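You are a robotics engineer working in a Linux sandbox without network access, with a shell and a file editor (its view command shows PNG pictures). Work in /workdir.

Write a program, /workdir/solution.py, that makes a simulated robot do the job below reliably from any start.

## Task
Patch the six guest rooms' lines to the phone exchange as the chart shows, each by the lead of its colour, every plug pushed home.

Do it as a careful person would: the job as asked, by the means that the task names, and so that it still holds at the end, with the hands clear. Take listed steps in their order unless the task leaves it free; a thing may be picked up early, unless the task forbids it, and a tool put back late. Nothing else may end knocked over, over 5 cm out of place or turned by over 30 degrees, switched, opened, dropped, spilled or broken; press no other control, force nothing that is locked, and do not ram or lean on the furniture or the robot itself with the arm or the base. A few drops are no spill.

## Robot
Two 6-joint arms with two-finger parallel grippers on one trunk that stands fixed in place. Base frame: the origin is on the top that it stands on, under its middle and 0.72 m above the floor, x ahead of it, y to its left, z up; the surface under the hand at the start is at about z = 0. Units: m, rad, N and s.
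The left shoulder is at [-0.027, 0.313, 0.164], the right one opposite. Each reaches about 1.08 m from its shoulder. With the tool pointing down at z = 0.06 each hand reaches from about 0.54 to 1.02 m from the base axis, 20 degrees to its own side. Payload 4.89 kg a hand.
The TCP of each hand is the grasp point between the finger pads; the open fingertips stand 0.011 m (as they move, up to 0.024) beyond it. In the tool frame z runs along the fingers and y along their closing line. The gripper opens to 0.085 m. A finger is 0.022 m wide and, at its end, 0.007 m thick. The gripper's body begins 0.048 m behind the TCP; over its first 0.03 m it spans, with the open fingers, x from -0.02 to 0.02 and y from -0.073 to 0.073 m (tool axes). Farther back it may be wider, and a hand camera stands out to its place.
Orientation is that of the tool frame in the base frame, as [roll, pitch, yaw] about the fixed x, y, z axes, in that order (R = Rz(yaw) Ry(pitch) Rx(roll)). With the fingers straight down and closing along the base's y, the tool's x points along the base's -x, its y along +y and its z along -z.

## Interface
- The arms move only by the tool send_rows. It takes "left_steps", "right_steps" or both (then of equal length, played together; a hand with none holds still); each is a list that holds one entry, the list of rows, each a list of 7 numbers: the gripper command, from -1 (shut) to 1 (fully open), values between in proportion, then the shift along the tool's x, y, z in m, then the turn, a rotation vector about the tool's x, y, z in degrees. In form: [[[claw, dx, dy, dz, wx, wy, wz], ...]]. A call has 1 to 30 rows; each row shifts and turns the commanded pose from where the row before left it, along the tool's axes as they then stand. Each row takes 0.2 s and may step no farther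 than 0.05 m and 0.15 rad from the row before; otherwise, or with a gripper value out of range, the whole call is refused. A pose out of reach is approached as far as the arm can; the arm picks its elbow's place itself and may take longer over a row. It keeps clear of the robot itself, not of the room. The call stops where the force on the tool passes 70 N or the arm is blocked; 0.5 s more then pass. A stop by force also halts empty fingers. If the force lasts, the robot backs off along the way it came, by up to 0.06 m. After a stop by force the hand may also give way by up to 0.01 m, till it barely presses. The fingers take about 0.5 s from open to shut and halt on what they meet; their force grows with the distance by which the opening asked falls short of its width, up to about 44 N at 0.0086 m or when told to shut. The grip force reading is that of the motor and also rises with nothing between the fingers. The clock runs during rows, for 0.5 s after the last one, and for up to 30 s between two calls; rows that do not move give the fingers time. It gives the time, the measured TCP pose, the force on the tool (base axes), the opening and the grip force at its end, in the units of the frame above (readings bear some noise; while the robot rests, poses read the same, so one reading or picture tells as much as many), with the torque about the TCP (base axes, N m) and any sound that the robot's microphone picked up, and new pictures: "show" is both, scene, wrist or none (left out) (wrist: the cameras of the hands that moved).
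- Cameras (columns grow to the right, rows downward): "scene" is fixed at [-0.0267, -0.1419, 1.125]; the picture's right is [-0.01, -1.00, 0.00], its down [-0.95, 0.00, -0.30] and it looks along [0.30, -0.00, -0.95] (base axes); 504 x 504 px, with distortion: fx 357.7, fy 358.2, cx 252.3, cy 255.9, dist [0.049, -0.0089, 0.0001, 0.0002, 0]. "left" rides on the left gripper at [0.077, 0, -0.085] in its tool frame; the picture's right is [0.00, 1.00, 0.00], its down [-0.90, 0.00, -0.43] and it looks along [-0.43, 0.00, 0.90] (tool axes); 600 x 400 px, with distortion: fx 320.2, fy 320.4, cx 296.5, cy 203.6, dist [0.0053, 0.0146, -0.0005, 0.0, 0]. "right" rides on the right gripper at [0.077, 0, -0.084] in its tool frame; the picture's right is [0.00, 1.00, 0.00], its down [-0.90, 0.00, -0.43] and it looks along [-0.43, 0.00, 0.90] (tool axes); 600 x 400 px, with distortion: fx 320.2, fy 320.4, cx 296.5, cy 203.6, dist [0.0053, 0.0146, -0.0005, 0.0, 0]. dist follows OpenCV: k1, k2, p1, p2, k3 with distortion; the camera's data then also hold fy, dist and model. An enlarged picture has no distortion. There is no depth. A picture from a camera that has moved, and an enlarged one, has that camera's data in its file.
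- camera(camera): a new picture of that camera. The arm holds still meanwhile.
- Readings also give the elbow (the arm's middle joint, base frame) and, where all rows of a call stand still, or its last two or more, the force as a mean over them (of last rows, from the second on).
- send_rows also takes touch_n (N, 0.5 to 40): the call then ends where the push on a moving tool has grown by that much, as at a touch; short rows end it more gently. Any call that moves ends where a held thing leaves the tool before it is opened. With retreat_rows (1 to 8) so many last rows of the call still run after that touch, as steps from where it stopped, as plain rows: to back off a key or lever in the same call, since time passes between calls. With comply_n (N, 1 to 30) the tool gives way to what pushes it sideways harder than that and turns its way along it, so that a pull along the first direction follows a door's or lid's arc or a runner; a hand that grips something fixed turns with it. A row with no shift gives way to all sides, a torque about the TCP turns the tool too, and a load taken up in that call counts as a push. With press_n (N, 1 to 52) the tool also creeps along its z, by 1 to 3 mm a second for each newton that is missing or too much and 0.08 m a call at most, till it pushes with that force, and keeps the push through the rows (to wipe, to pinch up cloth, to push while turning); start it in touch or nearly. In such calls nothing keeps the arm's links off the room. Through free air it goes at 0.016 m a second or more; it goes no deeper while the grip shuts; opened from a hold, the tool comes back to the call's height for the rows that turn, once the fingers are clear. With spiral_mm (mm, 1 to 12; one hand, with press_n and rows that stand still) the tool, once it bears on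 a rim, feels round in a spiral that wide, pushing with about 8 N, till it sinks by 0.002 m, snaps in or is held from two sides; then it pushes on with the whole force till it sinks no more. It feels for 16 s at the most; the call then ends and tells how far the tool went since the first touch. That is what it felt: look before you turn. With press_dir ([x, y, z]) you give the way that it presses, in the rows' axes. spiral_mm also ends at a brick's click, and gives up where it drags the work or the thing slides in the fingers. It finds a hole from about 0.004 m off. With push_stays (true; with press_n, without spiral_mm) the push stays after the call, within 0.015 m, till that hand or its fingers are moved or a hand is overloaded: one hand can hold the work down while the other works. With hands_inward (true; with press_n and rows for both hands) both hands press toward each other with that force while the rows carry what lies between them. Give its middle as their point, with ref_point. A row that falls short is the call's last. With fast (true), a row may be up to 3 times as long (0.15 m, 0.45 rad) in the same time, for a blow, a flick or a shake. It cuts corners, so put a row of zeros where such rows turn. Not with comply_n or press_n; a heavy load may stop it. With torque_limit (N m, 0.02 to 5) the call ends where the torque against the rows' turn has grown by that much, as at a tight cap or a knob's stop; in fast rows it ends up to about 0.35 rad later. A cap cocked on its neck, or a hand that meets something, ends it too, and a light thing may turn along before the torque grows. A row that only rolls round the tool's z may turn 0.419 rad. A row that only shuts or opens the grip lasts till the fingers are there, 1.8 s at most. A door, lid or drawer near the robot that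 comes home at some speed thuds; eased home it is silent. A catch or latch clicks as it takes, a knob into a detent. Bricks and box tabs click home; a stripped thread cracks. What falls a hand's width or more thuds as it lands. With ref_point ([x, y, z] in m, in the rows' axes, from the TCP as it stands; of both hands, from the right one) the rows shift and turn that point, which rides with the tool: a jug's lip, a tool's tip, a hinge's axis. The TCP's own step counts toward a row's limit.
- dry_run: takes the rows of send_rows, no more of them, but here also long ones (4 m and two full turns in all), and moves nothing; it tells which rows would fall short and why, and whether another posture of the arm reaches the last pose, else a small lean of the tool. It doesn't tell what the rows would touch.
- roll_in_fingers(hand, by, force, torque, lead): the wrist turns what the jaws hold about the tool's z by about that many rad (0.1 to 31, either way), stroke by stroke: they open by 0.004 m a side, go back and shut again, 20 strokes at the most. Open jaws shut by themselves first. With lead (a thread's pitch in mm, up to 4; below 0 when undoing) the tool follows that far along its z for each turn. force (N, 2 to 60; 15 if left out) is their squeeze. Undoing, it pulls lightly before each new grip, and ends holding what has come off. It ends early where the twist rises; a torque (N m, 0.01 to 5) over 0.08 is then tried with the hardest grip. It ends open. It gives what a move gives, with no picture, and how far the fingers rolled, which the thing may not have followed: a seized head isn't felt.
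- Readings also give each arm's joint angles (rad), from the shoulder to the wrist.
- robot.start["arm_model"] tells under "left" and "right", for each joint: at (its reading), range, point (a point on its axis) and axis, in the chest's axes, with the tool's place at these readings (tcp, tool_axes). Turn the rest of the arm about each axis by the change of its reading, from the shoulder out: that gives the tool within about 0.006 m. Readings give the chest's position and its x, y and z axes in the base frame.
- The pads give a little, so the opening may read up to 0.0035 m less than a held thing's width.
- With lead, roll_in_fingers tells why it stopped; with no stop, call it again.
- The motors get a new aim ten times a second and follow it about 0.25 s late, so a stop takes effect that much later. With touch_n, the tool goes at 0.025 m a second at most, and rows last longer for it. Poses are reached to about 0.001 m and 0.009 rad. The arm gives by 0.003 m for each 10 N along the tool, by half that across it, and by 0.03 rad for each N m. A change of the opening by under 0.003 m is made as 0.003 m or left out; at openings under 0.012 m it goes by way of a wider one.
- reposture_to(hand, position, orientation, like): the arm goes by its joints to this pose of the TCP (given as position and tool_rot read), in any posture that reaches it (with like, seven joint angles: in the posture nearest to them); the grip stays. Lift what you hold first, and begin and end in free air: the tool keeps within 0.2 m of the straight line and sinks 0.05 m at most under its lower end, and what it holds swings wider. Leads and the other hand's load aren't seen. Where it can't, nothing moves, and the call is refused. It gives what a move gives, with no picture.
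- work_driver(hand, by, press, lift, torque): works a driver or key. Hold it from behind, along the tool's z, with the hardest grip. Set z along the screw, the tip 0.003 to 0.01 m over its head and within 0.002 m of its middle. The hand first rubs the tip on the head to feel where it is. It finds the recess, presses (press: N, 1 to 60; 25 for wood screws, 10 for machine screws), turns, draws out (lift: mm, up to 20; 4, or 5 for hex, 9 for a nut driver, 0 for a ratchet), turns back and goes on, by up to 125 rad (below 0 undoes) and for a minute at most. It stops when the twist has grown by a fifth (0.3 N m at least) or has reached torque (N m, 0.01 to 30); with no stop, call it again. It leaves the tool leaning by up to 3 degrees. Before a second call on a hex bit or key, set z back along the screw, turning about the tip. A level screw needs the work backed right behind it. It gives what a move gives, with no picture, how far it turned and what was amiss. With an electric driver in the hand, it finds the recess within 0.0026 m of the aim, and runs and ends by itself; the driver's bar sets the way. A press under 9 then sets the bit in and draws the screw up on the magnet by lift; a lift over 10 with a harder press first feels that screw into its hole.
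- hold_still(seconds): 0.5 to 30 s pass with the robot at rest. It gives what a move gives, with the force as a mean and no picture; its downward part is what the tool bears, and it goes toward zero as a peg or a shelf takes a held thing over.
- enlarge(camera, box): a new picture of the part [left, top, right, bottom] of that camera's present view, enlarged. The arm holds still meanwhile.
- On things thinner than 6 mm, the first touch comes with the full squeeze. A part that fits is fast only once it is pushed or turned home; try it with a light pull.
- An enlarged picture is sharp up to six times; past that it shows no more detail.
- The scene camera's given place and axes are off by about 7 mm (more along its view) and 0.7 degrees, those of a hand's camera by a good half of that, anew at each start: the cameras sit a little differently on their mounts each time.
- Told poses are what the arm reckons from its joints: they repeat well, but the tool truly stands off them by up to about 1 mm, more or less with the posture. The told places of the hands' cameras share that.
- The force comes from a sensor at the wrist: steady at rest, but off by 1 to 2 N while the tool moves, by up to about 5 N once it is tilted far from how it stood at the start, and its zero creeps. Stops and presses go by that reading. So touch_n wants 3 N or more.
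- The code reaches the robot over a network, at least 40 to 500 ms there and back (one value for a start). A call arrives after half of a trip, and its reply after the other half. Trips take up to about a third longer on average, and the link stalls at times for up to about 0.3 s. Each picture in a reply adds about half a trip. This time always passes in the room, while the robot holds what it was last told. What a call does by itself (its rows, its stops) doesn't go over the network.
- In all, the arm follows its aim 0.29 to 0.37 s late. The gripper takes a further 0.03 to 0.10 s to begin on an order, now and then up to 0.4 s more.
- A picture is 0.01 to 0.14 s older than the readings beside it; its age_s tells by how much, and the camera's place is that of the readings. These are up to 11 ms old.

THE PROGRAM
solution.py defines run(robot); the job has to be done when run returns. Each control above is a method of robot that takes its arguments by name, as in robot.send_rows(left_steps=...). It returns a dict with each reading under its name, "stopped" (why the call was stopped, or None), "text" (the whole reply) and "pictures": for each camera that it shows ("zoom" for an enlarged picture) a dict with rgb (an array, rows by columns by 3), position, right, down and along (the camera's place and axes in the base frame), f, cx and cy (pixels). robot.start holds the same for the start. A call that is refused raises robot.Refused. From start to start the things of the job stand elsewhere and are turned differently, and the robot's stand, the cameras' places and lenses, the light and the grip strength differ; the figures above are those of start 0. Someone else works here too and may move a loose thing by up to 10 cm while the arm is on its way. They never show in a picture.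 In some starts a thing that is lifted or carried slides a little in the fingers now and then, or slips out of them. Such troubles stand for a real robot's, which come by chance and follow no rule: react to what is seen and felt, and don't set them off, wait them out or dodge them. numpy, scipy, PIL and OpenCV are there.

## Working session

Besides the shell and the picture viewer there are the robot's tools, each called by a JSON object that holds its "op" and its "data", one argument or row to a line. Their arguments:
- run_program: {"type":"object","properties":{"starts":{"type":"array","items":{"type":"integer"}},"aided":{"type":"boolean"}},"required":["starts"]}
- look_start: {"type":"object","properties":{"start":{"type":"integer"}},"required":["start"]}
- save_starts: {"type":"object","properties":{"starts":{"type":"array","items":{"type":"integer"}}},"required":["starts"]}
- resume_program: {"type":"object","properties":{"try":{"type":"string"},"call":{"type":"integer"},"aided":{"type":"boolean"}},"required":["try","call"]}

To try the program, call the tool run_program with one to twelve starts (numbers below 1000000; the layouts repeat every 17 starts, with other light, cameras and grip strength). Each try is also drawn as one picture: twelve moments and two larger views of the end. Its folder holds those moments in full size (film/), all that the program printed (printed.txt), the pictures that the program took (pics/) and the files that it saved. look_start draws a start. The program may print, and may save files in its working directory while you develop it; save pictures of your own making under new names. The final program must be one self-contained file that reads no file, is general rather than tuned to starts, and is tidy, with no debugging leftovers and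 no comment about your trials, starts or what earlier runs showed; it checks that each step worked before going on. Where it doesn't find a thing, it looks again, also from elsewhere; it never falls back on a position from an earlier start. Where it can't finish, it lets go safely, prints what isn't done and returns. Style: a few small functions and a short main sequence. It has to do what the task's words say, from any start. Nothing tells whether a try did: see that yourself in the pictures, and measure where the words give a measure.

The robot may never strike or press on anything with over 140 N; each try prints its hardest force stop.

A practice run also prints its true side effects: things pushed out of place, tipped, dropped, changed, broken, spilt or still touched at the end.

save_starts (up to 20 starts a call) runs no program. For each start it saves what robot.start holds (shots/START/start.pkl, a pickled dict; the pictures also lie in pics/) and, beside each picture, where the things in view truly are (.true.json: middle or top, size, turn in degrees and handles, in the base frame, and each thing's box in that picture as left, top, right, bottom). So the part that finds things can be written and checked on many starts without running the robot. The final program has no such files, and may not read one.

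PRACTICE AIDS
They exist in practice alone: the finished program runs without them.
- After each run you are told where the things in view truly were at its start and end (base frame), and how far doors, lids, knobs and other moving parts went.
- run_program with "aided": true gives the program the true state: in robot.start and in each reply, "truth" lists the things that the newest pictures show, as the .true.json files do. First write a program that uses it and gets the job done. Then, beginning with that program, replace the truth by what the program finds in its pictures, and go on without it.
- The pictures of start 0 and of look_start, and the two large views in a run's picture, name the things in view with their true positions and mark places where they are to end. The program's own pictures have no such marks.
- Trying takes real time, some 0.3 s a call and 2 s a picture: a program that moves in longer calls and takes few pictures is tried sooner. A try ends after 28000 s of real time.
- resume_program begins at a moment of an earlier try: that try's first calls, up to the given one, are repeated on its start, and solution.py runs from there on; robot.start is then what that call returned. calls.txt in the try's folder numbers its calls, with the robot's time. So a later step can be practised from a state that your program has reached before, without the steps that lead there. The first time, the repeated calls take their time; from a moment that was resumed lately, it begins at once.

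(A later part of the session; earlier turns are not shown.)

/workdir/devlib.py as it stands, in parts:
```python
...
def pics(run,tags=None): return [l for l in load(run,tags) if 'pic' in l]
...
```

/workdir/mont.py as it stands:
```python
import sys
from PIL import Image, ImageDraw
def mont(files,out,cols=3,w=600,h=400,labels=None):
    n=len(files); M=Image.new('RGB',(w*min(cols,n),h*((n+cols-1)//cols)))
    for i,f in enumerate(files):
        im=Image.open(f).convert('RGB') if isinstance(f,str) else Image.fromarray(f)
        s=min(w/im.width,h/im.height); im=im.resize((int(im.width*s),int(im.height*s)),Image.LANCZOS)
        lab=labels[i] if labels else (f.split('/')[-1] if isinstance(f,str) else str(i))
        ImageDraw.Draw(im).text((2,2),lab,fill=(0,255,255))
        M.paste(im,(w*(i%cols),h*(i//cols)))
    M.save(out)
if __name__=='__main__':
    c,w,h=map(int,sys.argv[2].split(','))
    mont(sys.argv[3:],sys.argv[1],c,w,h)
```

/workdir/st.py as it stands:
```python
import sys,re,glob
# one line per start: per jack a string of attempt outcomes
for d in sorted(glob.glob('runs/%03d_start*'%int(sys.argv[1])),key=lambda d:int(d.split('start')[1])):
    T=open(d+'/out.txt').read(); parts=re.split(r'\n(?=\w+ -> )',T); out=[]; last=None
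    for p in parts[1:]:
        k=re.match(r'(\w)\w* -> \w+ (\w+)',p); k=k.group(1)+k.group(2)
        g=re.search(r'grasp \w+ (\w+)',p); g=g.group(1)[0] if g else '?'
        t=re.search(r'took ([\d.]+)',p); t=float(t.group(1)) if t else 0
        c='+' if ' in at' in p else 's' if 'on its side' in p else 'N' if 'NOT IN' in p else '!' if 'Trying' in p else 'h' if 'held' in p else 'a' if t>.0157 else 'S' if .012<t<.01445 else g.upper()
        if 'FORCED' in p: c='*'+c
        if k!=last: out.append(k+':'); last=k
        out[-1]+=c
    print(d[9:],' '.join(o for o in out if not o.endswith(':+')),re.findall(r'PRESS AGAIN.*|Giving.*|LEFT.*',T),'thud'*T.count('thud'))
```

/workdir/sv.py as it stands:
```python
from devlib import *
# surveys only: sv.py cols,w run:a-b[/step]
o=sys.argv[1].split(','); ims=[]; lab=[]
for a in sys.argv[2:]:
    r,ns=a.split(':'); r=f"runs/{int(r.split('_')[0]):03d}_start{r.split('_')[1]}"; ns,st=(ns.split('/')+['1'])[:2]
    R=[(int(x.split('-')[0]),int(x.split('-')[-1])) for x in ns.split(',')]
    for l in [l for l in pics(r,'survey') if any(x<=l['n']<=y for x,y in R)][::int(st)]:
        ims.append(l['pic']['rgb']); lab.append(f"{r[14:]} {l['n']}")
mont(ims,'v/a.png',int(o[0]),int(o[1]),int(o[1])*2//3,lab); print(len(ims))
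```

{"op": "run_program", "data": {
  "starts": [62,51,56,65,58,64,55,57,61,66,63,52]
}}

```text
start 62: the program ran to its end; ended at 1171 s after 1255 calls; force stops 0; side effects: none; picture: runs/024_start62/film.png
truly, at the start (base frame, m): red patch lead middle [0.253, -0.238, 0.003]; red phone plug middle [0.374, -0.211, 0.007], turned -81.0 degrees; red phone plug middle [0.379, -0.245, 0.007], turned -81.0 degrees; yellow patch lead middle [0.281, 0.539, 0.003]; yellow phone plug middle [0.403, 0.569, 0.007], turned -84.0 degrees; yellow phone plug middle [0.407, 0.535, 0.007], turned -84.0 degrees; green patch lead middle [0.042, -0.121, 0.003]; green phone plug middle [0.167, -0.107, 0.007], turned -91.0 degrees; green phone plug middle [0.166, -0.141, 0.007], turned -91.0 degrees; blue patch lead middle [0.311, 0.488, 0.004]; blue phone plug middle [0.438, 0.5, 0.007], turned -88.0 degrees; blue phone plug middle [0.433, 0.466, 0.007], turned -90.0 degrees; white patch lead middle [0.16, -0.286, 0.003]; white phone plug middle [0.284, -0.264, 0.007], turned -87.0 degrees; white phone plug middle [0.285, -0.298, 0.007], turned -87.0 degrees; purple patch lead middle [0.287, 0.425, 0.003]
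truly, at the end (base frame, m): red patch lead middle [0.106, 0.195, 0.032]; red phone plug middle [0.194, 0.087, 0.03], turned -90.0 degrees; red phone plug middle [0.195, 0.357, 0.03], turned -90.0 degrees; yellow patch lead middle [0.084, 0.228, 0.012]; yellow phone plug middle [0.195, 0.321, 0.03], turned -90.0 degrees; yellow phone plug middle [0.195, 0.123, 0.03], turned -90.0 degrees; green patch lead middle [0.111, 0.129, 0.023]; green phone plug middle [0.194, -0.021, 0.03], turned -91.0 degrees; green phone plug middle [0.195, 0.285, 0.03], turned -90.0 degrees; blue patch lead middle [0.084, 0.157, 0.01]; blue phone plug middle [0.195, 0.249, 0.03], turned -90.0 degrees; blue phone plug middle [0.194, 0.051, 0.03], turned -90.0 degrees; white patch lead middle [0.116, 0.081, 0.028]; white phone plug middle [0.194, -0.057, 0.03], turned -90.0 degrees; white phone plug middle [0.194, 0.213, 0.03], turned -90.0 degrees; purple patch lead middle [0.095, 0.099, 0.015]

start 51: the program ran to its end; ended at 1156 s after 594 calls; force stops 0; side effects: none; picture: runs/024_start51/film.png
truly, at the start (base frame, m): red patch lead middle [0.367, -0.47, 0.003]; red phone plug middle [0.491, -0.455, 0.007], turned -94.0 degrees; red phone plug middle [0.489, -0.489, 0.007], turned -94.0 degrees; yellow patch lead middle [0.204, 0.278, 0.003]; yellow phone plug middle [0.317, 0.334, 0.007], turned -72.0 degrees; yellow phone plug middle [0.327, 0.301, 0.007], turned -72.0 degrees; green patch lead middle [0.234, -0.487, 0.003]; green phone plug middle [0.343, -0.423, 0.007], turned -72.0 degrees; green phone plug middle [0.356, -0.455, 0.007], turned -67.0 degrees; blue patch lead middle [0.371, 0.198, 0.003]; blue phone plug middle [0.475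, 0.265, 0.007], turned -58.0 degrees; blue phone plug middle [0.493, 0.236, 0.007], turned -58.0 degrees; white patch lead middle [0.22, -0.561, 0.004]; white phone plug middle [0.338, -0.614, 0.007], turned -122.0 degrees; white phone plug middle [0.314, -0.639, 0.007], turned -116.0 degrees; purple patch lead middle [0.186, 0.111, 0.003]
truly, at the end (base frame, m): red patch lead middle [0.205, -0.078, 0.023]; red phone plug middle [0.294, -0.213, 0.03], turned -91.0 degrees; red phone plug middle [0.294, 0.057, 0.03], turned -90.0 degrees; yellow patch lead middle [0.196, -0.078, 0.014]; yellow phone plug middle [0.294, -0.177, 0.03], turned -90.0 degrees; yellow phone plug middle [0.294, 0.021, 0.03], turned -90.0 degrees; green patch lead middle [0.23, -0.167, 0.025]; green phone plug middle [0.294, -0.015, 0.03], turned -90.0 degrees; green phone plug middle [0.294, -0.321, 0.03], turned -91.0 degrees; blue patch lead middle [0.196, -0.15, 0.012]; blue phone plug middle [0.294, -0.249, 0.03], turned -90.0 degrees; blue phone plug middle [0.294, -0.051, 0.03], turned -89.0 degrees; white patch lead middle [0.198, -0.224, 0.019]; white phone plug middle [0.294, -0.357, 0.03], turned -91.0 degrees; white phone plug middle [0.294, -0.087, 0.03], turned -90.0 degrees; purple patch lead middle [0.202, -0.217, 0.018]

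start 56: the program ran to its end; ended at 1032 s after 610 calls; force stops 0; side effects: none; picture: runs/024_start56/film.png
truly, at the start (base frame, m): red patch lead middle [0.365, -0.203, 0.007]; red phone plug middle [0.489, -0.202, 0.007], turned -96.0 degrees; red phone plug middle [0.485, -0.236, 0.007], turned -96.0 degrees; yellow patch lead middle [0.411, 0.509, 0.009]; yellow phone plug middle [0.532, 0.474, 0.007], turned -115.0 degrees; yellow phone plug middle [0.518, 0.443, 0.007], turned -115.0 degrees; green patch lead middle [0.241, -0.17, 0.003]; green phone plug middle [0.372, -0.139, 0.007], turned -80.0 degrees; green phone plug middle [0.354, -0.175, 0.007], turned -74.0 degrees; blue patch lead middle [0.293, 0.475, 0.004]; blue phone plug middle [0.403, 0.538, 0.007], turned -68.0 degrees; blue phone plug middle [0.415, 0.505, 0.007], turned -67.0 degrees; white patch lead middle [0.179, -0.275, 0.003]; white phone plug middle [0.3, -0.278, 0.007], turned -98.0 degrees; white phone plug middle [0.305, -0.313, 0.007], turned -105.0 degrees; purple patch lead middle [0.392, 0.437, 0.003]
truly, at the end (base frame, m): red patch lead middle [0.229, 0.222, 0.028]; red phone plug middle [0.295, 0.357, 0.03], turned -90.0 degrees; red phone plug middle [0.294, 0.087, 0.03], turned -90.0 degrees; yellow patch lead middle [0.196, 0.223, 0.012]; yellow phone plug middle [0.294, 0.123, 0.03], turned -90.0 degrees; yellow phone plug middle [0.295, 0.321, 0.03], turned -89.0 degrees; green patch lead middle [0.203, 0.128, 0.021]; green phone plug middle [0.294, -0.021, 0.03], turned -91.0 degrees; green phone plug middle [0.295, 0.285, 0.03], turned -89.0 degrees; blue patch lead middle [0.196, 0.151, 0.016]; blue phone plug middle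 [0.294, 0.051, 0.03], turned -90.0 degrees; blue phone plug middle [0.295, 0.249, 0.03], turned -90.0 degrees; white patch lead middle [0.22, 0.079, 0.018]; white phone plug middle [0.294, -0.057, 0.03], turned -91.0 degrees; white phone plug middle [0.295, 0.213, 0.03], turned -90.0 degrees; purple patch lead middle [0.191, 0.099, 0.011]

start 65: the program ran to its end; ended at 1037 s after 698 calls; force stops 0; side effects: none; picture: runs/024_start65/film.png
truly, at the start (base frame, m): red patch lead middle [0.35, -0.543, 0.003]; red phone plug middle [0.472, -0.521, 0.007], turned -83.0 degrees; red phone plug middle [0.476, -0.555, 0.007], turned -83.0 degrees; yellow patch lead middle [0.25, 0.28, 0.003]; yellow phone plug middle [0.374, 0.303, 0.007], turned -87.0 degrees; yellow phone plug middle [0.376, 0.269, 0.007], turned -87.0 degrees; green patch lead middle [0.357, -0.424, 0.003]; green phone plug middle [0.483, -0.421, 0.007], turned -96.0 degrees; green phone plug middle [0.479, -0.455, 0.007], turned -96.0 degrees; blue patch lead middle [0.354, 0.248, 0.003]; blue phone plug middle [0.475, 0.268, 0.007], turned -124.0 degrees; blue phone plug middle [0.456, 0.24, 0.007], turned -124.0 degrees; white patch lead middle [0.152, -0.654, 0.003]; white phone plug middle [0.258, -0.586, 0.007], turned -65.0 degrees; white phone plug middle [0.273, -0.617, 0.007], turned -65.0 degrees; purple patch lead middle [0.297, 0.146, 0.003]
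truly, at the end (base frame, m): red patch lead middle [0.201, -0.083, 0.02]; red phone plug middle [0.294, -0.213, 0.03], turned -90.0 degrees; red phone plug middle [0.294, 0.057, 0.03], turned -90.0 degrees; yellow patch lead middle [0.196, -0.078, 0.013]; yellow phone plug middle [0.294, -0.177, 0.03], turned -90.0 degrees; yellow phone plug middle [0.294, 0.021, 0.03], turned -89.0 degrees; green patch lead middle [0.238, -0.165, 0.028]; green phone plug middle [0.294, -0.015, 0.03], turned -90.0 degrees; green phone plug middle [0.294, -0.32, 0.03], turned -92.0 degrees; blue patch lead middle [0.203, -0.167, 0.018]; blue phone plug middle [0.294, -0.249, 0.03], turned -91.0 degrees; blue phone plug middle [0.294, -0.051, 0.03], turned -90.0 degrees; white patch lead middle [0.212, -0.22, 0.017]; white phone plug middle [0.294, -0.357, 0.03], turned -92.0 degrees; white phone plug middle [0.294, -0.087, 0.03], turned -90.0 degrees; purple patch lead middle [0.19, -0.204, 0.011]

start 58: the program ran to its end; ended at 964 s after 568 calls; force stops 0; side effects: none; picture: runs/024_start58/film.png
truly, at the start (base frame, m): red patch lead middle [0.294, -0.518, 0.003]; red phone plug middle [0.417, -0.494, 0.007], turned -86.0 degrees; red phone plug middle [0.42, -0.528, 0.007], turned -86.0 degrees; yellow patch lead middle [0.4, 0.229, 0.003]; yellow phone plug middle [0.525, 0.221, 0.007], turned -102.0 degrees; yellow phone plug middle [0.518, 0.188, 0.007], turned -102.0 degrees; green patch lead middle [0.358, -0.4, 0.003]; green phone plug middle [0.481, -0.367, 0.007], turned -101.0 degrees; green phone plug middle [0.474, -0.4, 0.007], turned -101.0 degrees; blue patch lead middle [0.164, 0.188, 0.003]; blue phone plug middle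 [0.278, 0.242, 0.007], turned -72.0 degrees; blue phone plug middle [0.288, 0.209, 0.007], turned -72.0 degrees; white patch lead middle [0.196, -0.591, 0.003]; white phone plug middle [0.322, -0.588, 0.007], turned -96.0 degrees; white phone plug middle [0.318, -0.622, 0.007], turned -96.0 degrees; purple patch lead middle [0.312, 0.172, 0.003]
truly, at the end (base frame, m): red patch lead middle [0.199, -0.087, 0.02]; red phone plug middle [0.294, -0.213, 0.03], turned -91.0 degrees; red phone plug middle [0.294, 0.057, 0.03], turned -90.0 degrees; yellow patch lead middle [0.195, -0.077, 0.014]; yellow phone plug middle [0.294, -0.177, 0.03], turned -90.0 degrees; yellow phone plug middle [0.294, 0.021, 0.03], turned -90.0 degrees; green patch lead middle [0.218, -0.168, 0.023]; green phone plug middle [0.294, -0.321, 0.03], turned -91.0 degrees; green phone plug middle [0.294, -0.015, 0.03], turned -90.0 degrees; blue patch lead middle [0.2, -0.149, 0.012]; blue phone plug middle [0.294, -0.249, 0.03], turned -91.0 degrees; blue phone plug middle [0.294, -0.051, 0.03], turned -89.0 degrees; white patch lead middle [0.212, -0.22, 0.018]; white phone plug middle [0.294, -0.357, 0.03], turned -91.0 degrees; white phone plug middle [0.294, -0.087, 0.03], turned -90.0 degrees; purple patch lead middle [0.194, -0.201, 0.013]

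start 64: the program ran to its end; ended at 953 s after 583 calls; force stops 0; side effects: none; picture: runs/024_start64/film.png
truly, at the start (base frame, m): red patch lead middle [0.353, -0.294, 0.008]; red phone plug middle [0.47, -0.256, 0.007], turned -80.0 degrees; red phone plug middle [0.476, -0.29, 0.007], turned -80.0 degrees; yellow patch lead middle [0.248, 0.503, 0.003]; yellow phone plug middle [0.373, 0.488, 0.007], turned -105.0 degrees; yellow phone plug middle [0.364, 0.455, 0.007], turned -105.0 degrees; green patch lead middle [0.252, -0.291, 0.003]; green phone plug middle [0.377, -0.281, 0.007], turned -93.0 degrees; green phone plug middle [0.375, -0.315, 0.007], turned -93.0 degrees; blue patch lead middle [0.389, 0.316, 0.003]; blue phone plug middle [0.515, 0.319, 0.007], turned -96.0 degrees; blue phone plug middle [0.511, 0.285, 0.007], turned -96.0 degrees; white patch lead middle [0.34, -0.356, 0.003]; white phone plug middle [0.464, -0.337, 0.007], turned -89.0 degrees; white phone plug middle [0.465, -0.371, 0.007], turned -89.0 degrees; purple patch lead middle [0.218, 0.281, 0.003]
truly, at the end (base frame, m): red patch lead middle [0.209, 0.043, 0.02]; red phone plug middle [0.294, -0.063, 0.03], turned -90.0 degrees; red phone plug middle [0.294, 0.207, 0.03], turned -89.0 degrees; yellow patch lead middle [0.196, 0.073, 0.011]; yellow phone plug middle [0.294, -0.027, 0.03], turned -91.0 degrees; yellow phone plug middle [0.294, 0.171, 0.03], turned -89.0 degrees; green patch lead middle [0.199, -0.019, 0.022]; green phone plug middle [0.294, 0.135, 0.03], turned -90.0 degrees; green phone plug middle [0.294, -0.171, 0.03], turned -91.0 degrees; blue patch lead middle [0.195, 0.0, 0.014]; blue phone plug middle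 [0.294, -0.099, 0.03], turned -90.0 degrees; blue phone plug middle [0.294, 0.099, 0.03], turned -90.0 degrees; white patch lead middle [0.215, -0.069, 0.018]; white phone plug middle [0.294, -0.207, 0.03], turned -91.0 degrees; white phone plug middle [0.294, 0.063, 0.03], turned -89.0 degrees; purple patch lead middle [0.201, -0.047, 0.013]

start 55: the program ran to its end; ended at 1010 s after 608 calls; force stops 0; side effects: none; picture: runs/024_start55/film.png
truly, at the start (base frame, m): red patch lead middle [0.401, -0.491, 0.003]; red phone plug middle [0.525, -0.479, 0.007], turned -121.0 degrees; red phone plug middle [0.507, -0.508, 0.007], turned -121.0 degrees; yellow patch lead middle [0.375, 0.269, 0.003]; yellow phone plug middle [0.495, 0.279, 0.007], turned -79.0 degrees; yellow phone plug middle [0.501, 0.246, 0.007], turned -80.0 degrees; green patch lead middle [0.261, -0.39, 0.003]; green phone plug middle [0.377, -0.439, 0.007], turned -121.0 degrees; green phone plug middle [0.36, -0.468, 0.007], turned -121.0 degrees; blue patch lead middle [0.243, 0.2, 0.004]; blue phone plug middle [0.365, 0.243, 0.007], turned -79.0 degrees; blue phone plug middle [0.363, 0.209, 0.007], turned -74.0 degrees; white patch lead middle [0.182, -0.699, 0.003]; white phone plug middle [0.269, -0.608, 0.007], turned -51.0 degrees; white phone plug middle [0.29, -0.635, 0.007], turned -51.0 degrees; purple patch lead middle [0.152, 0.159, 0.004]
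truly, at the end (base frame, m): red patch lead middle [0.209, -0.088, 0.02]; red phone plug middle [0.294, -0.213, 0.03], turned -91.0 degrees; red phone plug middle [0.294, 0.057, 0.03], turned -90.0 degrees; yellow patch lead middle [0.196, -0.079, 0.011]; yellow phone plug middle [0.294, -0.177, 0.03], turned -90.0 degrees; yellow phone plug middle [0.294, 0.021, 0.03], turned -89.0 degrees; green patch lead middle [0.236, -0.173, 0.026]; green phone plug middle [0.294, -0.321, 0.03], turned -91.0 degrees; green phone plug middle [0.294, -0.015, 0.03], turned -90.0 degrees; blue patch lead middle [0.238, -0.139, 0.021]; blue phone plug middle [0.294, -0.249, 0.03], turned -91.0 degrees; blue phone plug middle [0.294, -0.052, 0.03], turned -88.0 degrees; white patch lead middle [0.207, -0.218, 0.025]; white phone plug middle [0.294, -0.357, 0.03], turned -90.0 degrees; white phone plug middle [0.294, -0.087, 0.03], turned -90.0 degrees; purple patch lead middle [0.231, -0.18, 0.028]

start 57: the program ran to its end; ended at 1013 s after 572 calls; force stops 0; side effects: none; picture: runs/024_start57/film.png
truly, at the start (base frame, m): red patch lead middle [0.388, -0.096, 0.033]; red phone plug middle [0.503, -0.1, 0.007], turned -99.0 degrees; red phone plug middle [0.498, -0.133, 0.007], turned -98.0 degrees; yellow patch lead middle [0.389, 0.487, 0.003]; yellow phone plug middle [0.496, 0.531, 0.007], turned -57.0 degrees; yellow phone plug middle [0.515, 0.503, 0.007], turned -57.0 degrees; green patch lead middle [0.298, -0.194, 0.003]; green phone plug middle [0.413, -0.142, 0.007], turned -73.0 degrees; green phone plug middle [0.423, -0.175, 0.007], turned -73.0 degrees; blue patch lead middle [0.296, 0.534, 0.003]; blue phone plug middle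 [0.418, 0.564, 0.007], turned -84.0 degrees; blue phone plug middle [0.421, 0.53, 0.007], turned -84.0 degrees; white patch lead middle [0.293, -0.373, 0.003]; white phone plug middle [0.387, -0.29, 0.007], turned -56.0 degrees; white phone plug middle [0.406, -0.318, 0.007], turned -56.0 degrees; purple patch lead middle [0.282, 0.445, 0.003]
truly, at the end (base frame, m): red patch lead middle [0.219, 0.222, 0.023]; red phone plug middle [0.294, 0.087, 0.03], turned -90.0 degrees; red phone plug middle [0.294, 0.357, 0.03], turned -90.0 degrees; yellow patch lead middle [0.205, 0.214, 0.014]; yellow phone plug middle [0.294, 0.123, 0.03], turned -90.0 degrees; yellow phone plug middle [0.294, 0.321, 0.03], turned -89.0 degrees; green patch lead middle [0.204, 0.128, 0.019]; green phone plug middle [0.294, -0.021, 0.03], turned -91.0 degrees; green phone plug middle [0.294, 0.285, 0.03], turned -90.0 degrees; blue patch lead middle [0.194, 0.15, 0.014]; blue phone plug middle [0.294, 0.051, 0.03], turned -90.0 degrees; blue phone plug middle [0.294, 0.249, 0.03], turned -89.0 degrees; white patch lead middle [0.208, 0.077, 0.02]; white phone plug middle [0.294, -0.057, 0.03], turned -90.0 degrees; white phone plug middle [0.294, 0.213, 0.03], turned -90.0 degrees; purple patch lead middle [0.205, 0.093, 0.015]

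start 61: the program ran to its end; ended at 1104 s after 569 calls; force stops 0; side effects: none; picture: runs/024_start61/film.png
truly, at the start (base frame, m): red patch lead middle [0.36, -0.26, 0.003]; red phone plug middle [0.471, -0.197, 0.007], turned -81.0 degrees; red phone plug middle [0.477, -0.23, 0.007], turned -81.0 degrees; yellow patch lead middle [0.388, 0.511, 0.003]; yellow phone plug middle [0.498, 0.451, 0.007], turned -127.0 degrees; yellow phone plug middle [0.477, 0.423, 0.007], turned -127.0 degrees; green patch lead middle [0.194, -0.2, 0.003]; green phone plug middle [0.319, -0.211, 0.007], turned -103.0 degrees; green phone plug middle [0.312, -0.244, 0.007], turned -103.0 degrees; blue patch lead middle [0.28, 0.461, 0.003]; blue phone plug middle [0.405, 0.448, 0.007], turned -103.0 degrees; blue phone plug middle [0.397, 0.415, 0.007], turned -103.0 degrees; white patch lead middle [0.259, -0.489, 0.003]; white phone plug middle [0.366, -0.423, 0.007], turned -66.0 degrees; white phone plug middle [0.379, -0.454, 0.007], turned -66.0 degrees; purple patch lead middle [0.17, 0.283, 0.003]
truly, at the end (base frame, m): red patch lead middle [0.206, 0.122, 0.025]; red phone plug middle [0.294, -0.013, 0.03], turned -90.0 degrees; red phone plug middle [0.294, 0.257, 0.03], turned -90.0 degrees; yellow patch lead middle [0.196, 0.122, 0.012]; yellow phone plug middle [0.294, 0.023, 0.03], turned -90.0 degrees; yellow phone plug middle [0.294, 0.221, 0.03], turned -89.0 degrees; green patch lead middle [0.233, 0.033, 0.025]; green phone plug middle [0.294, 0.185, 0.03], turned -90.0 degrees; green phone plug middle [0.294, -0.121, 0.03], turned -91.0 degrees; blue patch lead middle [0.196, 0.05, 0.01]; blue phone plug middle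 [0.294, -0.049, 0.03], turned -90.0 degrees; blue phone plug middle [0.294, 0.149, 0.03], turned -90.0 degrees; white patch lead middle [0.203, -0.023, 0.022]; white phone plug middle [0.294, -0.157, 0.03], turned -90.0 degrees; white phone plug middle [0.294, 0.113, 0.03], turned -90.0 degrees; purple patch lead middle [0.2, -0.014, 0.019]

start 66: the program ran to its end; ended at 1020 s after 545 calls; force stops 0; side effects: none; picture: runs/024_start66/film.png
truly, at the start (base frame, m): red patch lead middle [0.393, -0.266, 0.003]; red phone plug middle [0.508, -0.317, 0.007], turned -122.0 degrees; red phone plug middle [0.49, -0.346, 0.007], turned -122.0 degrees; yellow patch lead middle [0.256, 0.571, 0.003]; yellow phone plug middle [0.376, 0.534, 0.007], turned -115.0 degrees; yellow phone plug middle [0.362, 0.503, 0.007], turned -115.0 degrees; green patch lead middle [0.232, -0.163, 0.003]; green phone plug middle [0.318, -0.255, 0.007], turned -129.0 degrees; blue patch lead middle [0.334, 0.366, 0.003]; blue phone plug middle [0.44, 0.434, 0.007], turned -65.0 degrees; blue phone plug middle [0.454, 0.404, 0.007], turned -65.0 degrees; white patch lead middle [0.24, -0.372, 0.003]; white phone plug middle [0.361, -0.407, 0.007], turned -114.0 degrees; white phone plug middle [0.347, -0.438, 0.007], turned -114.0 degrees; purple patch lead middle [0.325, 0.3, 0.003]; purple phone plug middle [0.436, 0.347, 0.007], turned -63.0 degrees
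truly, at the end (base frame, m): red patch lead middle [0.2, 0.113, 0.016]; red phone plug middle [0.294, -0.013, 0.03], turned -90.0 degrees; red phone plug middle [0.295, 0.257, 0.03], turned -90.0 degrees; yellow patch lead middle [0.196, 0.123, 0.012]; yellow phone plug middle [0.294, 0.023, 0.03], turned -90.0 degrees; yellow phone plug middle [0.295, 0.221, 0.03], turned -89.0 degrees; green patch lead middle [0.231, 0.033, 0.023]; green phone plug middle [0.294, 0.185, 0.03], turned -89.0 degrees; green phone plug middle [0.294, -0.121, 0.03], turned -91.0 degrees; blue patch lead middle [0.197, 0.05, 0.012]; blue phone plug middle [0.294, -0.049, 0.03], turned -91.0 degrees; blue phone plug middle [0.294, 0.149, 0.03], turned -89.0 degrees; white patch lead middle [0.213, -0.023, 0.018]; white phone plug middle [0.294, -0.157, 0.03], turned -91.0 degrees; white phone plug middle [0.294, 0.112, 0.03], turned -88.0 degrees; purple patch lead middle [0.187, -0.004, 0.014]

start 63: the program ran to its end; ended at 1006 s after 631 calls; force stops 0; side effects: none; picture: runs/024_start63/film.png
truly, at the start (base frame, m): red patch lead middle [0.343, -0.277, 0.003]; red phone plug middle [0.453, -0.213, 0.007], turned -70.0 degrees; red phone plug middle [0.462, -0.247, 0.007], turned -63.0 degrees; yellow patch lead middle [0.433, 0.529, 0.003]; yellow phone plug middle [0.519, 0.495, 0.007], turned -69.0 degrees; yellow phone plug middle [0.531, 0.463, 0.007], turned -69.0 degrees; green patch lead middle [0.373, -0.102, 0.003]; green phone plug middle [0.496, -0.067, 0.007], turned -92.0 degrees; green phone plug middle [0.495, -0.101, 0.007], turned -92.0 degrees; white patch lead middle [0.258, -0.322, 0.004]; white phone plug middle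 [0.375, -0.276, 0.007], turned -77.0 degrees; white phone plug middle [0.381, -0.3, 0.007], turned -73.0 degrees; purple patch lead middle [0.327, 0.483, 0.003]; purple phone plug middle [0.455, 0.49, 0.007], turned -106.0 degrees; purple phone plug middle [0.446, 0.457, 0.007], turned -106.0 degrees; patch chart middle [0.563, 0.192, 0.133], turned -93.0 degrees
truly, at the end (base frame, m): red patch lead middle [0.203, 0.219, 0.029]; red phone plug middle [0.294, 0.087, 0.03], turned -90.0 degrees; red phone plug middle [0.294, 0.357, 0.03], turned -90.0 degrees; yellow patch lead middle [0.229, 0.223, 0.022]; yellow phone plug middle [0.294, 0.321, 0.03], turned -89.0 degrees; yellow phone plug middle [0.294, 0.123, 0.03], turned -90.0 degrees; green patch lead middle [0.238, 0.132, 0.023]; green phone plug middle [0.294, 0.285, 0.03], turned -90.0 degrees; green phone plug middle [0.294, -0.021, 0.03], turned -91.0 degrees; blue patch lead middle [0.19, 0.155, 0.016]; blue phone plug middle [0.294, 0.051, 0.03], turned -90.0 degrees; blue phone plug middle [0.294, 0.249, 0.03], turned -89.0 degrees; white patch lead middle [0.21, 0.078, 0.019]; white phone plug middle [0.294, -0.057, 0.03], turned -91.0 degrees; white phone plug middle [0.294, 0.213, 0.03], turned -90.0 degrees; purple patch lead middle [0.19, 0.1, 0.012]

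start 52: the program ran to its end; ended at 1578 s after 802 calls; force stops 0; side effects: none; picture: runs/024_start52/film.png
truly, at the start (base frame, m): red patch lead middle [0.341, -0.225, 0.003]; red phone plug middle [0.465, -0.242, 0.007], turned -105.0 degrees; red phone plug middle [0.456, -0.274, 0.007], turned -105.0 degrees; yellow patch lead middle [0.385, 0.519, 0.007]; yellow phone plug middle [0.509, 0.521, 0.007], turned -95.0 degrees; yellow phone plug middle [0.505, 0.487, 0.007], turned -95.0 degrees; green patch lead middle [0.36, -0.156, 0.003]; green phone plug middle [0.481, -0.121, 0.007], turned -82.0 degrees; green phone plug middle [0.486, -0.155, 0.007], turned -82.0 degrees; blue patch lead middle [0.295, 0.534, 0.003]; blue phone plug middle [0.421, 0.519, 0.007], turned -100.0 degrees; blue phone plug middle [0.411, 0.491, 0.007], turned -100.0 degrees; white patch lead middle [0.189, -0.312, 0.003]; white phone plug middle [0.311, -0.342, 0.007], turned -112.0 degrees; white phone plug middle [0.299, -0.374, 0.007], turned -112.0 degrees; purple patch lead middle [0.283, 0.461, 0.003]
truly, at the end (base frame, m): red patch lead middle [0.204, 0.15, 0.026]; red phone plug middle [0.294, 0.037, 0.03], turned -90.0 degrees; red phone plug middle [0.295, 0.307, 0.03], turned -90.0 degrees; yellow patch lead middle [0.203, 0.168, 0.015]; yellow phone plug middle [0.294, 0.073, 0.03], turned -90.0 degrees; yellow phone plug middle [0.294, 0.271, 0.03], turned -89.0 degrees; green patch lead middle [0.203, 0.08, 0.019]; green phone plug middle [0.294, -0.071, 0.03], turned -91.0 degrees; green phone plug middle [0.295, 0.235, 0.03], turned -90.0 degrees; blue patch lead middle [0.194, 0.101, 0.015]; blue phone plug middle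 [0.294, 0.001, 0.03], turned -90.0 degrees; blue phone plug middle [0.294, 0.199, 0.03], turned -89.0 degrees; white patch lead middle [0.216, 0.032, 0.026]; white phone plug middle [0.294, -0.107, 0.03], turned -91.0 degrees; white phone plug middle [0.295, 0.163, 0.03], turned -90.0 degrees; purple patch lead middle [0.203, 0.055, 0.017]
```

```bash
cd /workdir; cp -r src src_v8; python3 st.py 24; cat ins.sh; sh ins.sh 024; grep -h "inspect.*purple" runs/024*/out.txt | tr '\n' ';'; python3 - <<'E'
from devlib import *
ims=[];lab=[]
for d in sorted(glob.glob('runs/024*')):
    L=pics(d,'survey')
    if L: ims.append(L[-1]['pic']['rgb']); lab.append(d[9:])
mont(ims,'v/a.png',4,490,327,lab)
E
```

```text
start51 r111:R+ g113:C+ ['LEFT [] 594 1155.7'] 
start52 pD:SSSSSSSSSSS+ yA:C+ b114:C+ g113:C+ ['LEFT [] 802 1578.3'] 
start55 p116:CS+ ['LEFT [] 608 1010.3'] 
start56 yA:R+ gE:R+ ['LEFT [] 610 1031.7'] 
start57 pD:C+ ['LEFT [] 572 1012.4'] 
start58  ['PRESS AGAIN room 115 0.01055206886609299', 'LEFT [] 568 963.6'] 
start61 r111:R+ ['LEFT [] 569 1103.5'] 
start62 b114:+!C+ y112:++ pD:R+ ['PRESS AGAIN exchange F 0.010811159402074184', 'LEFT [] 1255 1171.4'] 
start63 y112:DC+ pD:a+ wF:C+ ['LEFT [] 631 1005.5'] 
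start64 r111:CC+ ['LEFT [] 583 953.0'] 
start65 g113:!C!C+ ['LEFT [] 698 1037.1'] 
start66  ['LEFT [] 545 1019.4'] 
grep inspect runs/$1_start*/out.txt | awk '{s=$1; sub(/.*start/,"",s); sub(/\/.*/,"",s); if(s!=p) printf "\n%s: ",s; p=s; if ($6<-1.0||$6>1||$5<0.6) printf "%s:%s(%s) ",$3,$6,$5}'; echo

51: 114:-0.4(0.5) 115:-1.6(0.78) A:0.2(0.52) 
52: 
55: 
56: 
57: 
58: 115:-2.4(0.8) 
61: 115:-1.8(0.81) 
62: F:-2.2(0.76) 
63: F:-1.3(0.78) 
64: 
65: 115:-1.4(0.8) 
66: 115:-1.3(0.8) 
inspect room 116 purple 0.84 -0.4 0.2;inspect exchange D purple 0.87 0.0 0.5;inspect room 116 purple 0.87 -0.1 -0.6;inspect exchange D purple 0.86 0.4 -0.2;inspect room 116 purple 0.87 0.1 0.1;inspect exchange D purple 0.69 -0.2 0.4;inspect room 116 purple 0.87 -0.7 -0.6;inspect exchange D purple 0.86 0.5 0.5;inspect room 116 purple 0.86 -0.5 -0.1;inspect exchange D purple 0.86 0.0 0.3;inspect room 116 purple 0.84 -0.5 -0.2;inspect exchange D purple 0.86 0.6 0.2;inspect room 116 purple 0.85 -0.1 -0.5;inspect exchange D purple 0.86 0.1 -0.4;inspect room 116 purple 0.84 0.1 -0.7;inspect exchange D purple 0.87 0.5 -0.1;inspect room 116 purple 0.84 0.5 -0.1;inspect exchange D purple 0.85 0.3 0.1;inspect room 116 purple 0.85 0.5 -0.6;inspect exchange D purple 0.87 0.6 0.2;inspect room 116 purple 0.85 0.1 -0.4;inspect exchange D purple 0.87 0.5 0.1;inspect room 116 purple 0.85 -0.2 0.2;inspect exchange D purple 0.87 -0.1 0.5;
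```

View /workdir/v/a.png

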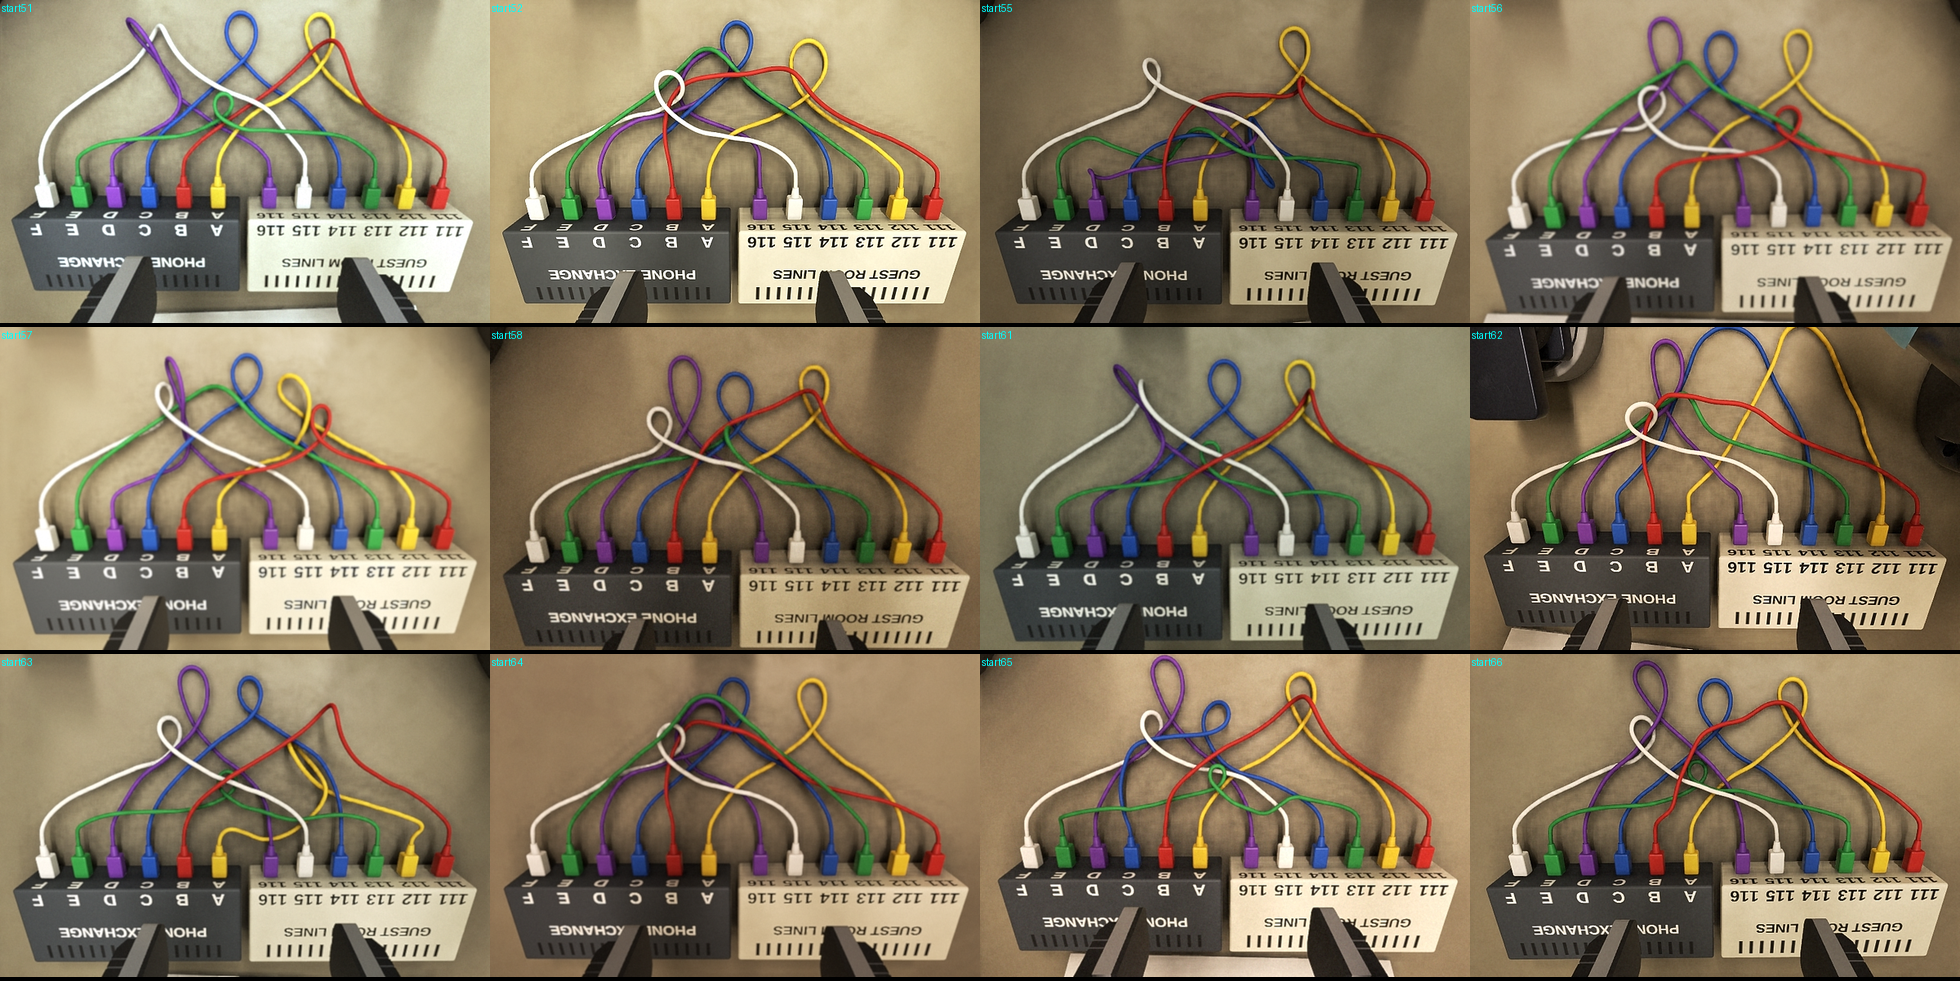

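```bash
cd /workdir && python3 lg.py 24_52 | cut -c1-170 | head -70; python3 lg.py 24_65 | cut -c1-200 | grep -A40 "green -> room" | head -40
```

```text
== runs/024_start52
purple>D@249 | right relay 0.88 [-26 243 10] [49 -38 0] 0.02 | took 0.0141 29.4 | lay 0.6 0 [52 334 7] 49 TIPPED
purple>D@271 | left direct 0.90 [39 312 7] [56 0 0] 0.026000000000000002 | took 0.0141 28.8 | lay 0.4 0 [9 352 7] 76 TIPPED
purple>D@290 | left direct 0.90 [4 327 7] [68 0 0] 0.026000000000000002 | took 0.0141 29.6 | lay 0.5 0 [71 309 7] 38 TIPPED
purple>D@306 | left direct 0.91 [63 300 7] [49 0 0] 0.026000000000000002 | took 0.0141 28.8 | lay 0.6 0 [39 343 7] 69 TIPPED
purple>D@322 | left direct 0.89 [29 320 7] [60 0 0] 0.026000000000000002 | took 0.0141 28.9 | lay 1.2 0 [78 311 7] 40 TIPPED
purple>D@346 | left direct 0.91 [68 298 7] [49 7 0] 0.026000000000000002 | took 0.0141 28.9 | lay 0.3 0 [23 352 7] 79 TIPPED
purple>D@362 | left direct 0.90 [13 324 7] [64 7 0] 0.026000000000000002 | took 0.0141 28.6 | lay 1.5 0 [2 356 7] 74 TIPPED
purple>D@378 | left direct 0.89 [-6 329 7] [69 7 0] 0.026000000000000002 | took 0.0141 28.7 | lay 1.4 0 [45 330 7] 49 TIPPED
purple>D@394 | left direct 0.89 [36 314 7] [56 7 -0] 0.026000000000000002 | took 0.0141 28.3 | lay 0.7 0 [8 356 7] 76 TIPPED
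purple>D@410 | left direct 0.90 [-2 325 7] [67 15 0] 0.026000000000000002 | took 0.0141 29.2 | lay 1.3 0 [-13 359 7] 77 TIPPED
purple>D@434 | left direct 0.90 [-18 329 7] [71 15 0] 0.026000000000000002 | took 0.0141 28.1 | lay 0.9 0 [66 335 7] 41 TIPPED
yellow>A@502 | left cord 0.00 [32 381 3] [23 0 0] 0.018000000000000002 | took 0.0029 28.3 | lay 0.5 0 [46 485 7] 63
blue>114@542 | left cord 0.71 [60 396 3] [-11 0 0] 0.018000000000000002 | took 0.0032 28.6 | lay 0.3 0 [94 319 7] -41
green>113@683 | right cord 0.93 [-22 -266 3] [8 0 0] 0.018000000000000002 | took 0.0032 28.9 | lay 0.8 0 [118 -279 7] -2
LEFT [] 802 1578.3
```

```bash
cd /workdir && python3 sv.py 4,490 24_52:270-480
```

```text
11
```

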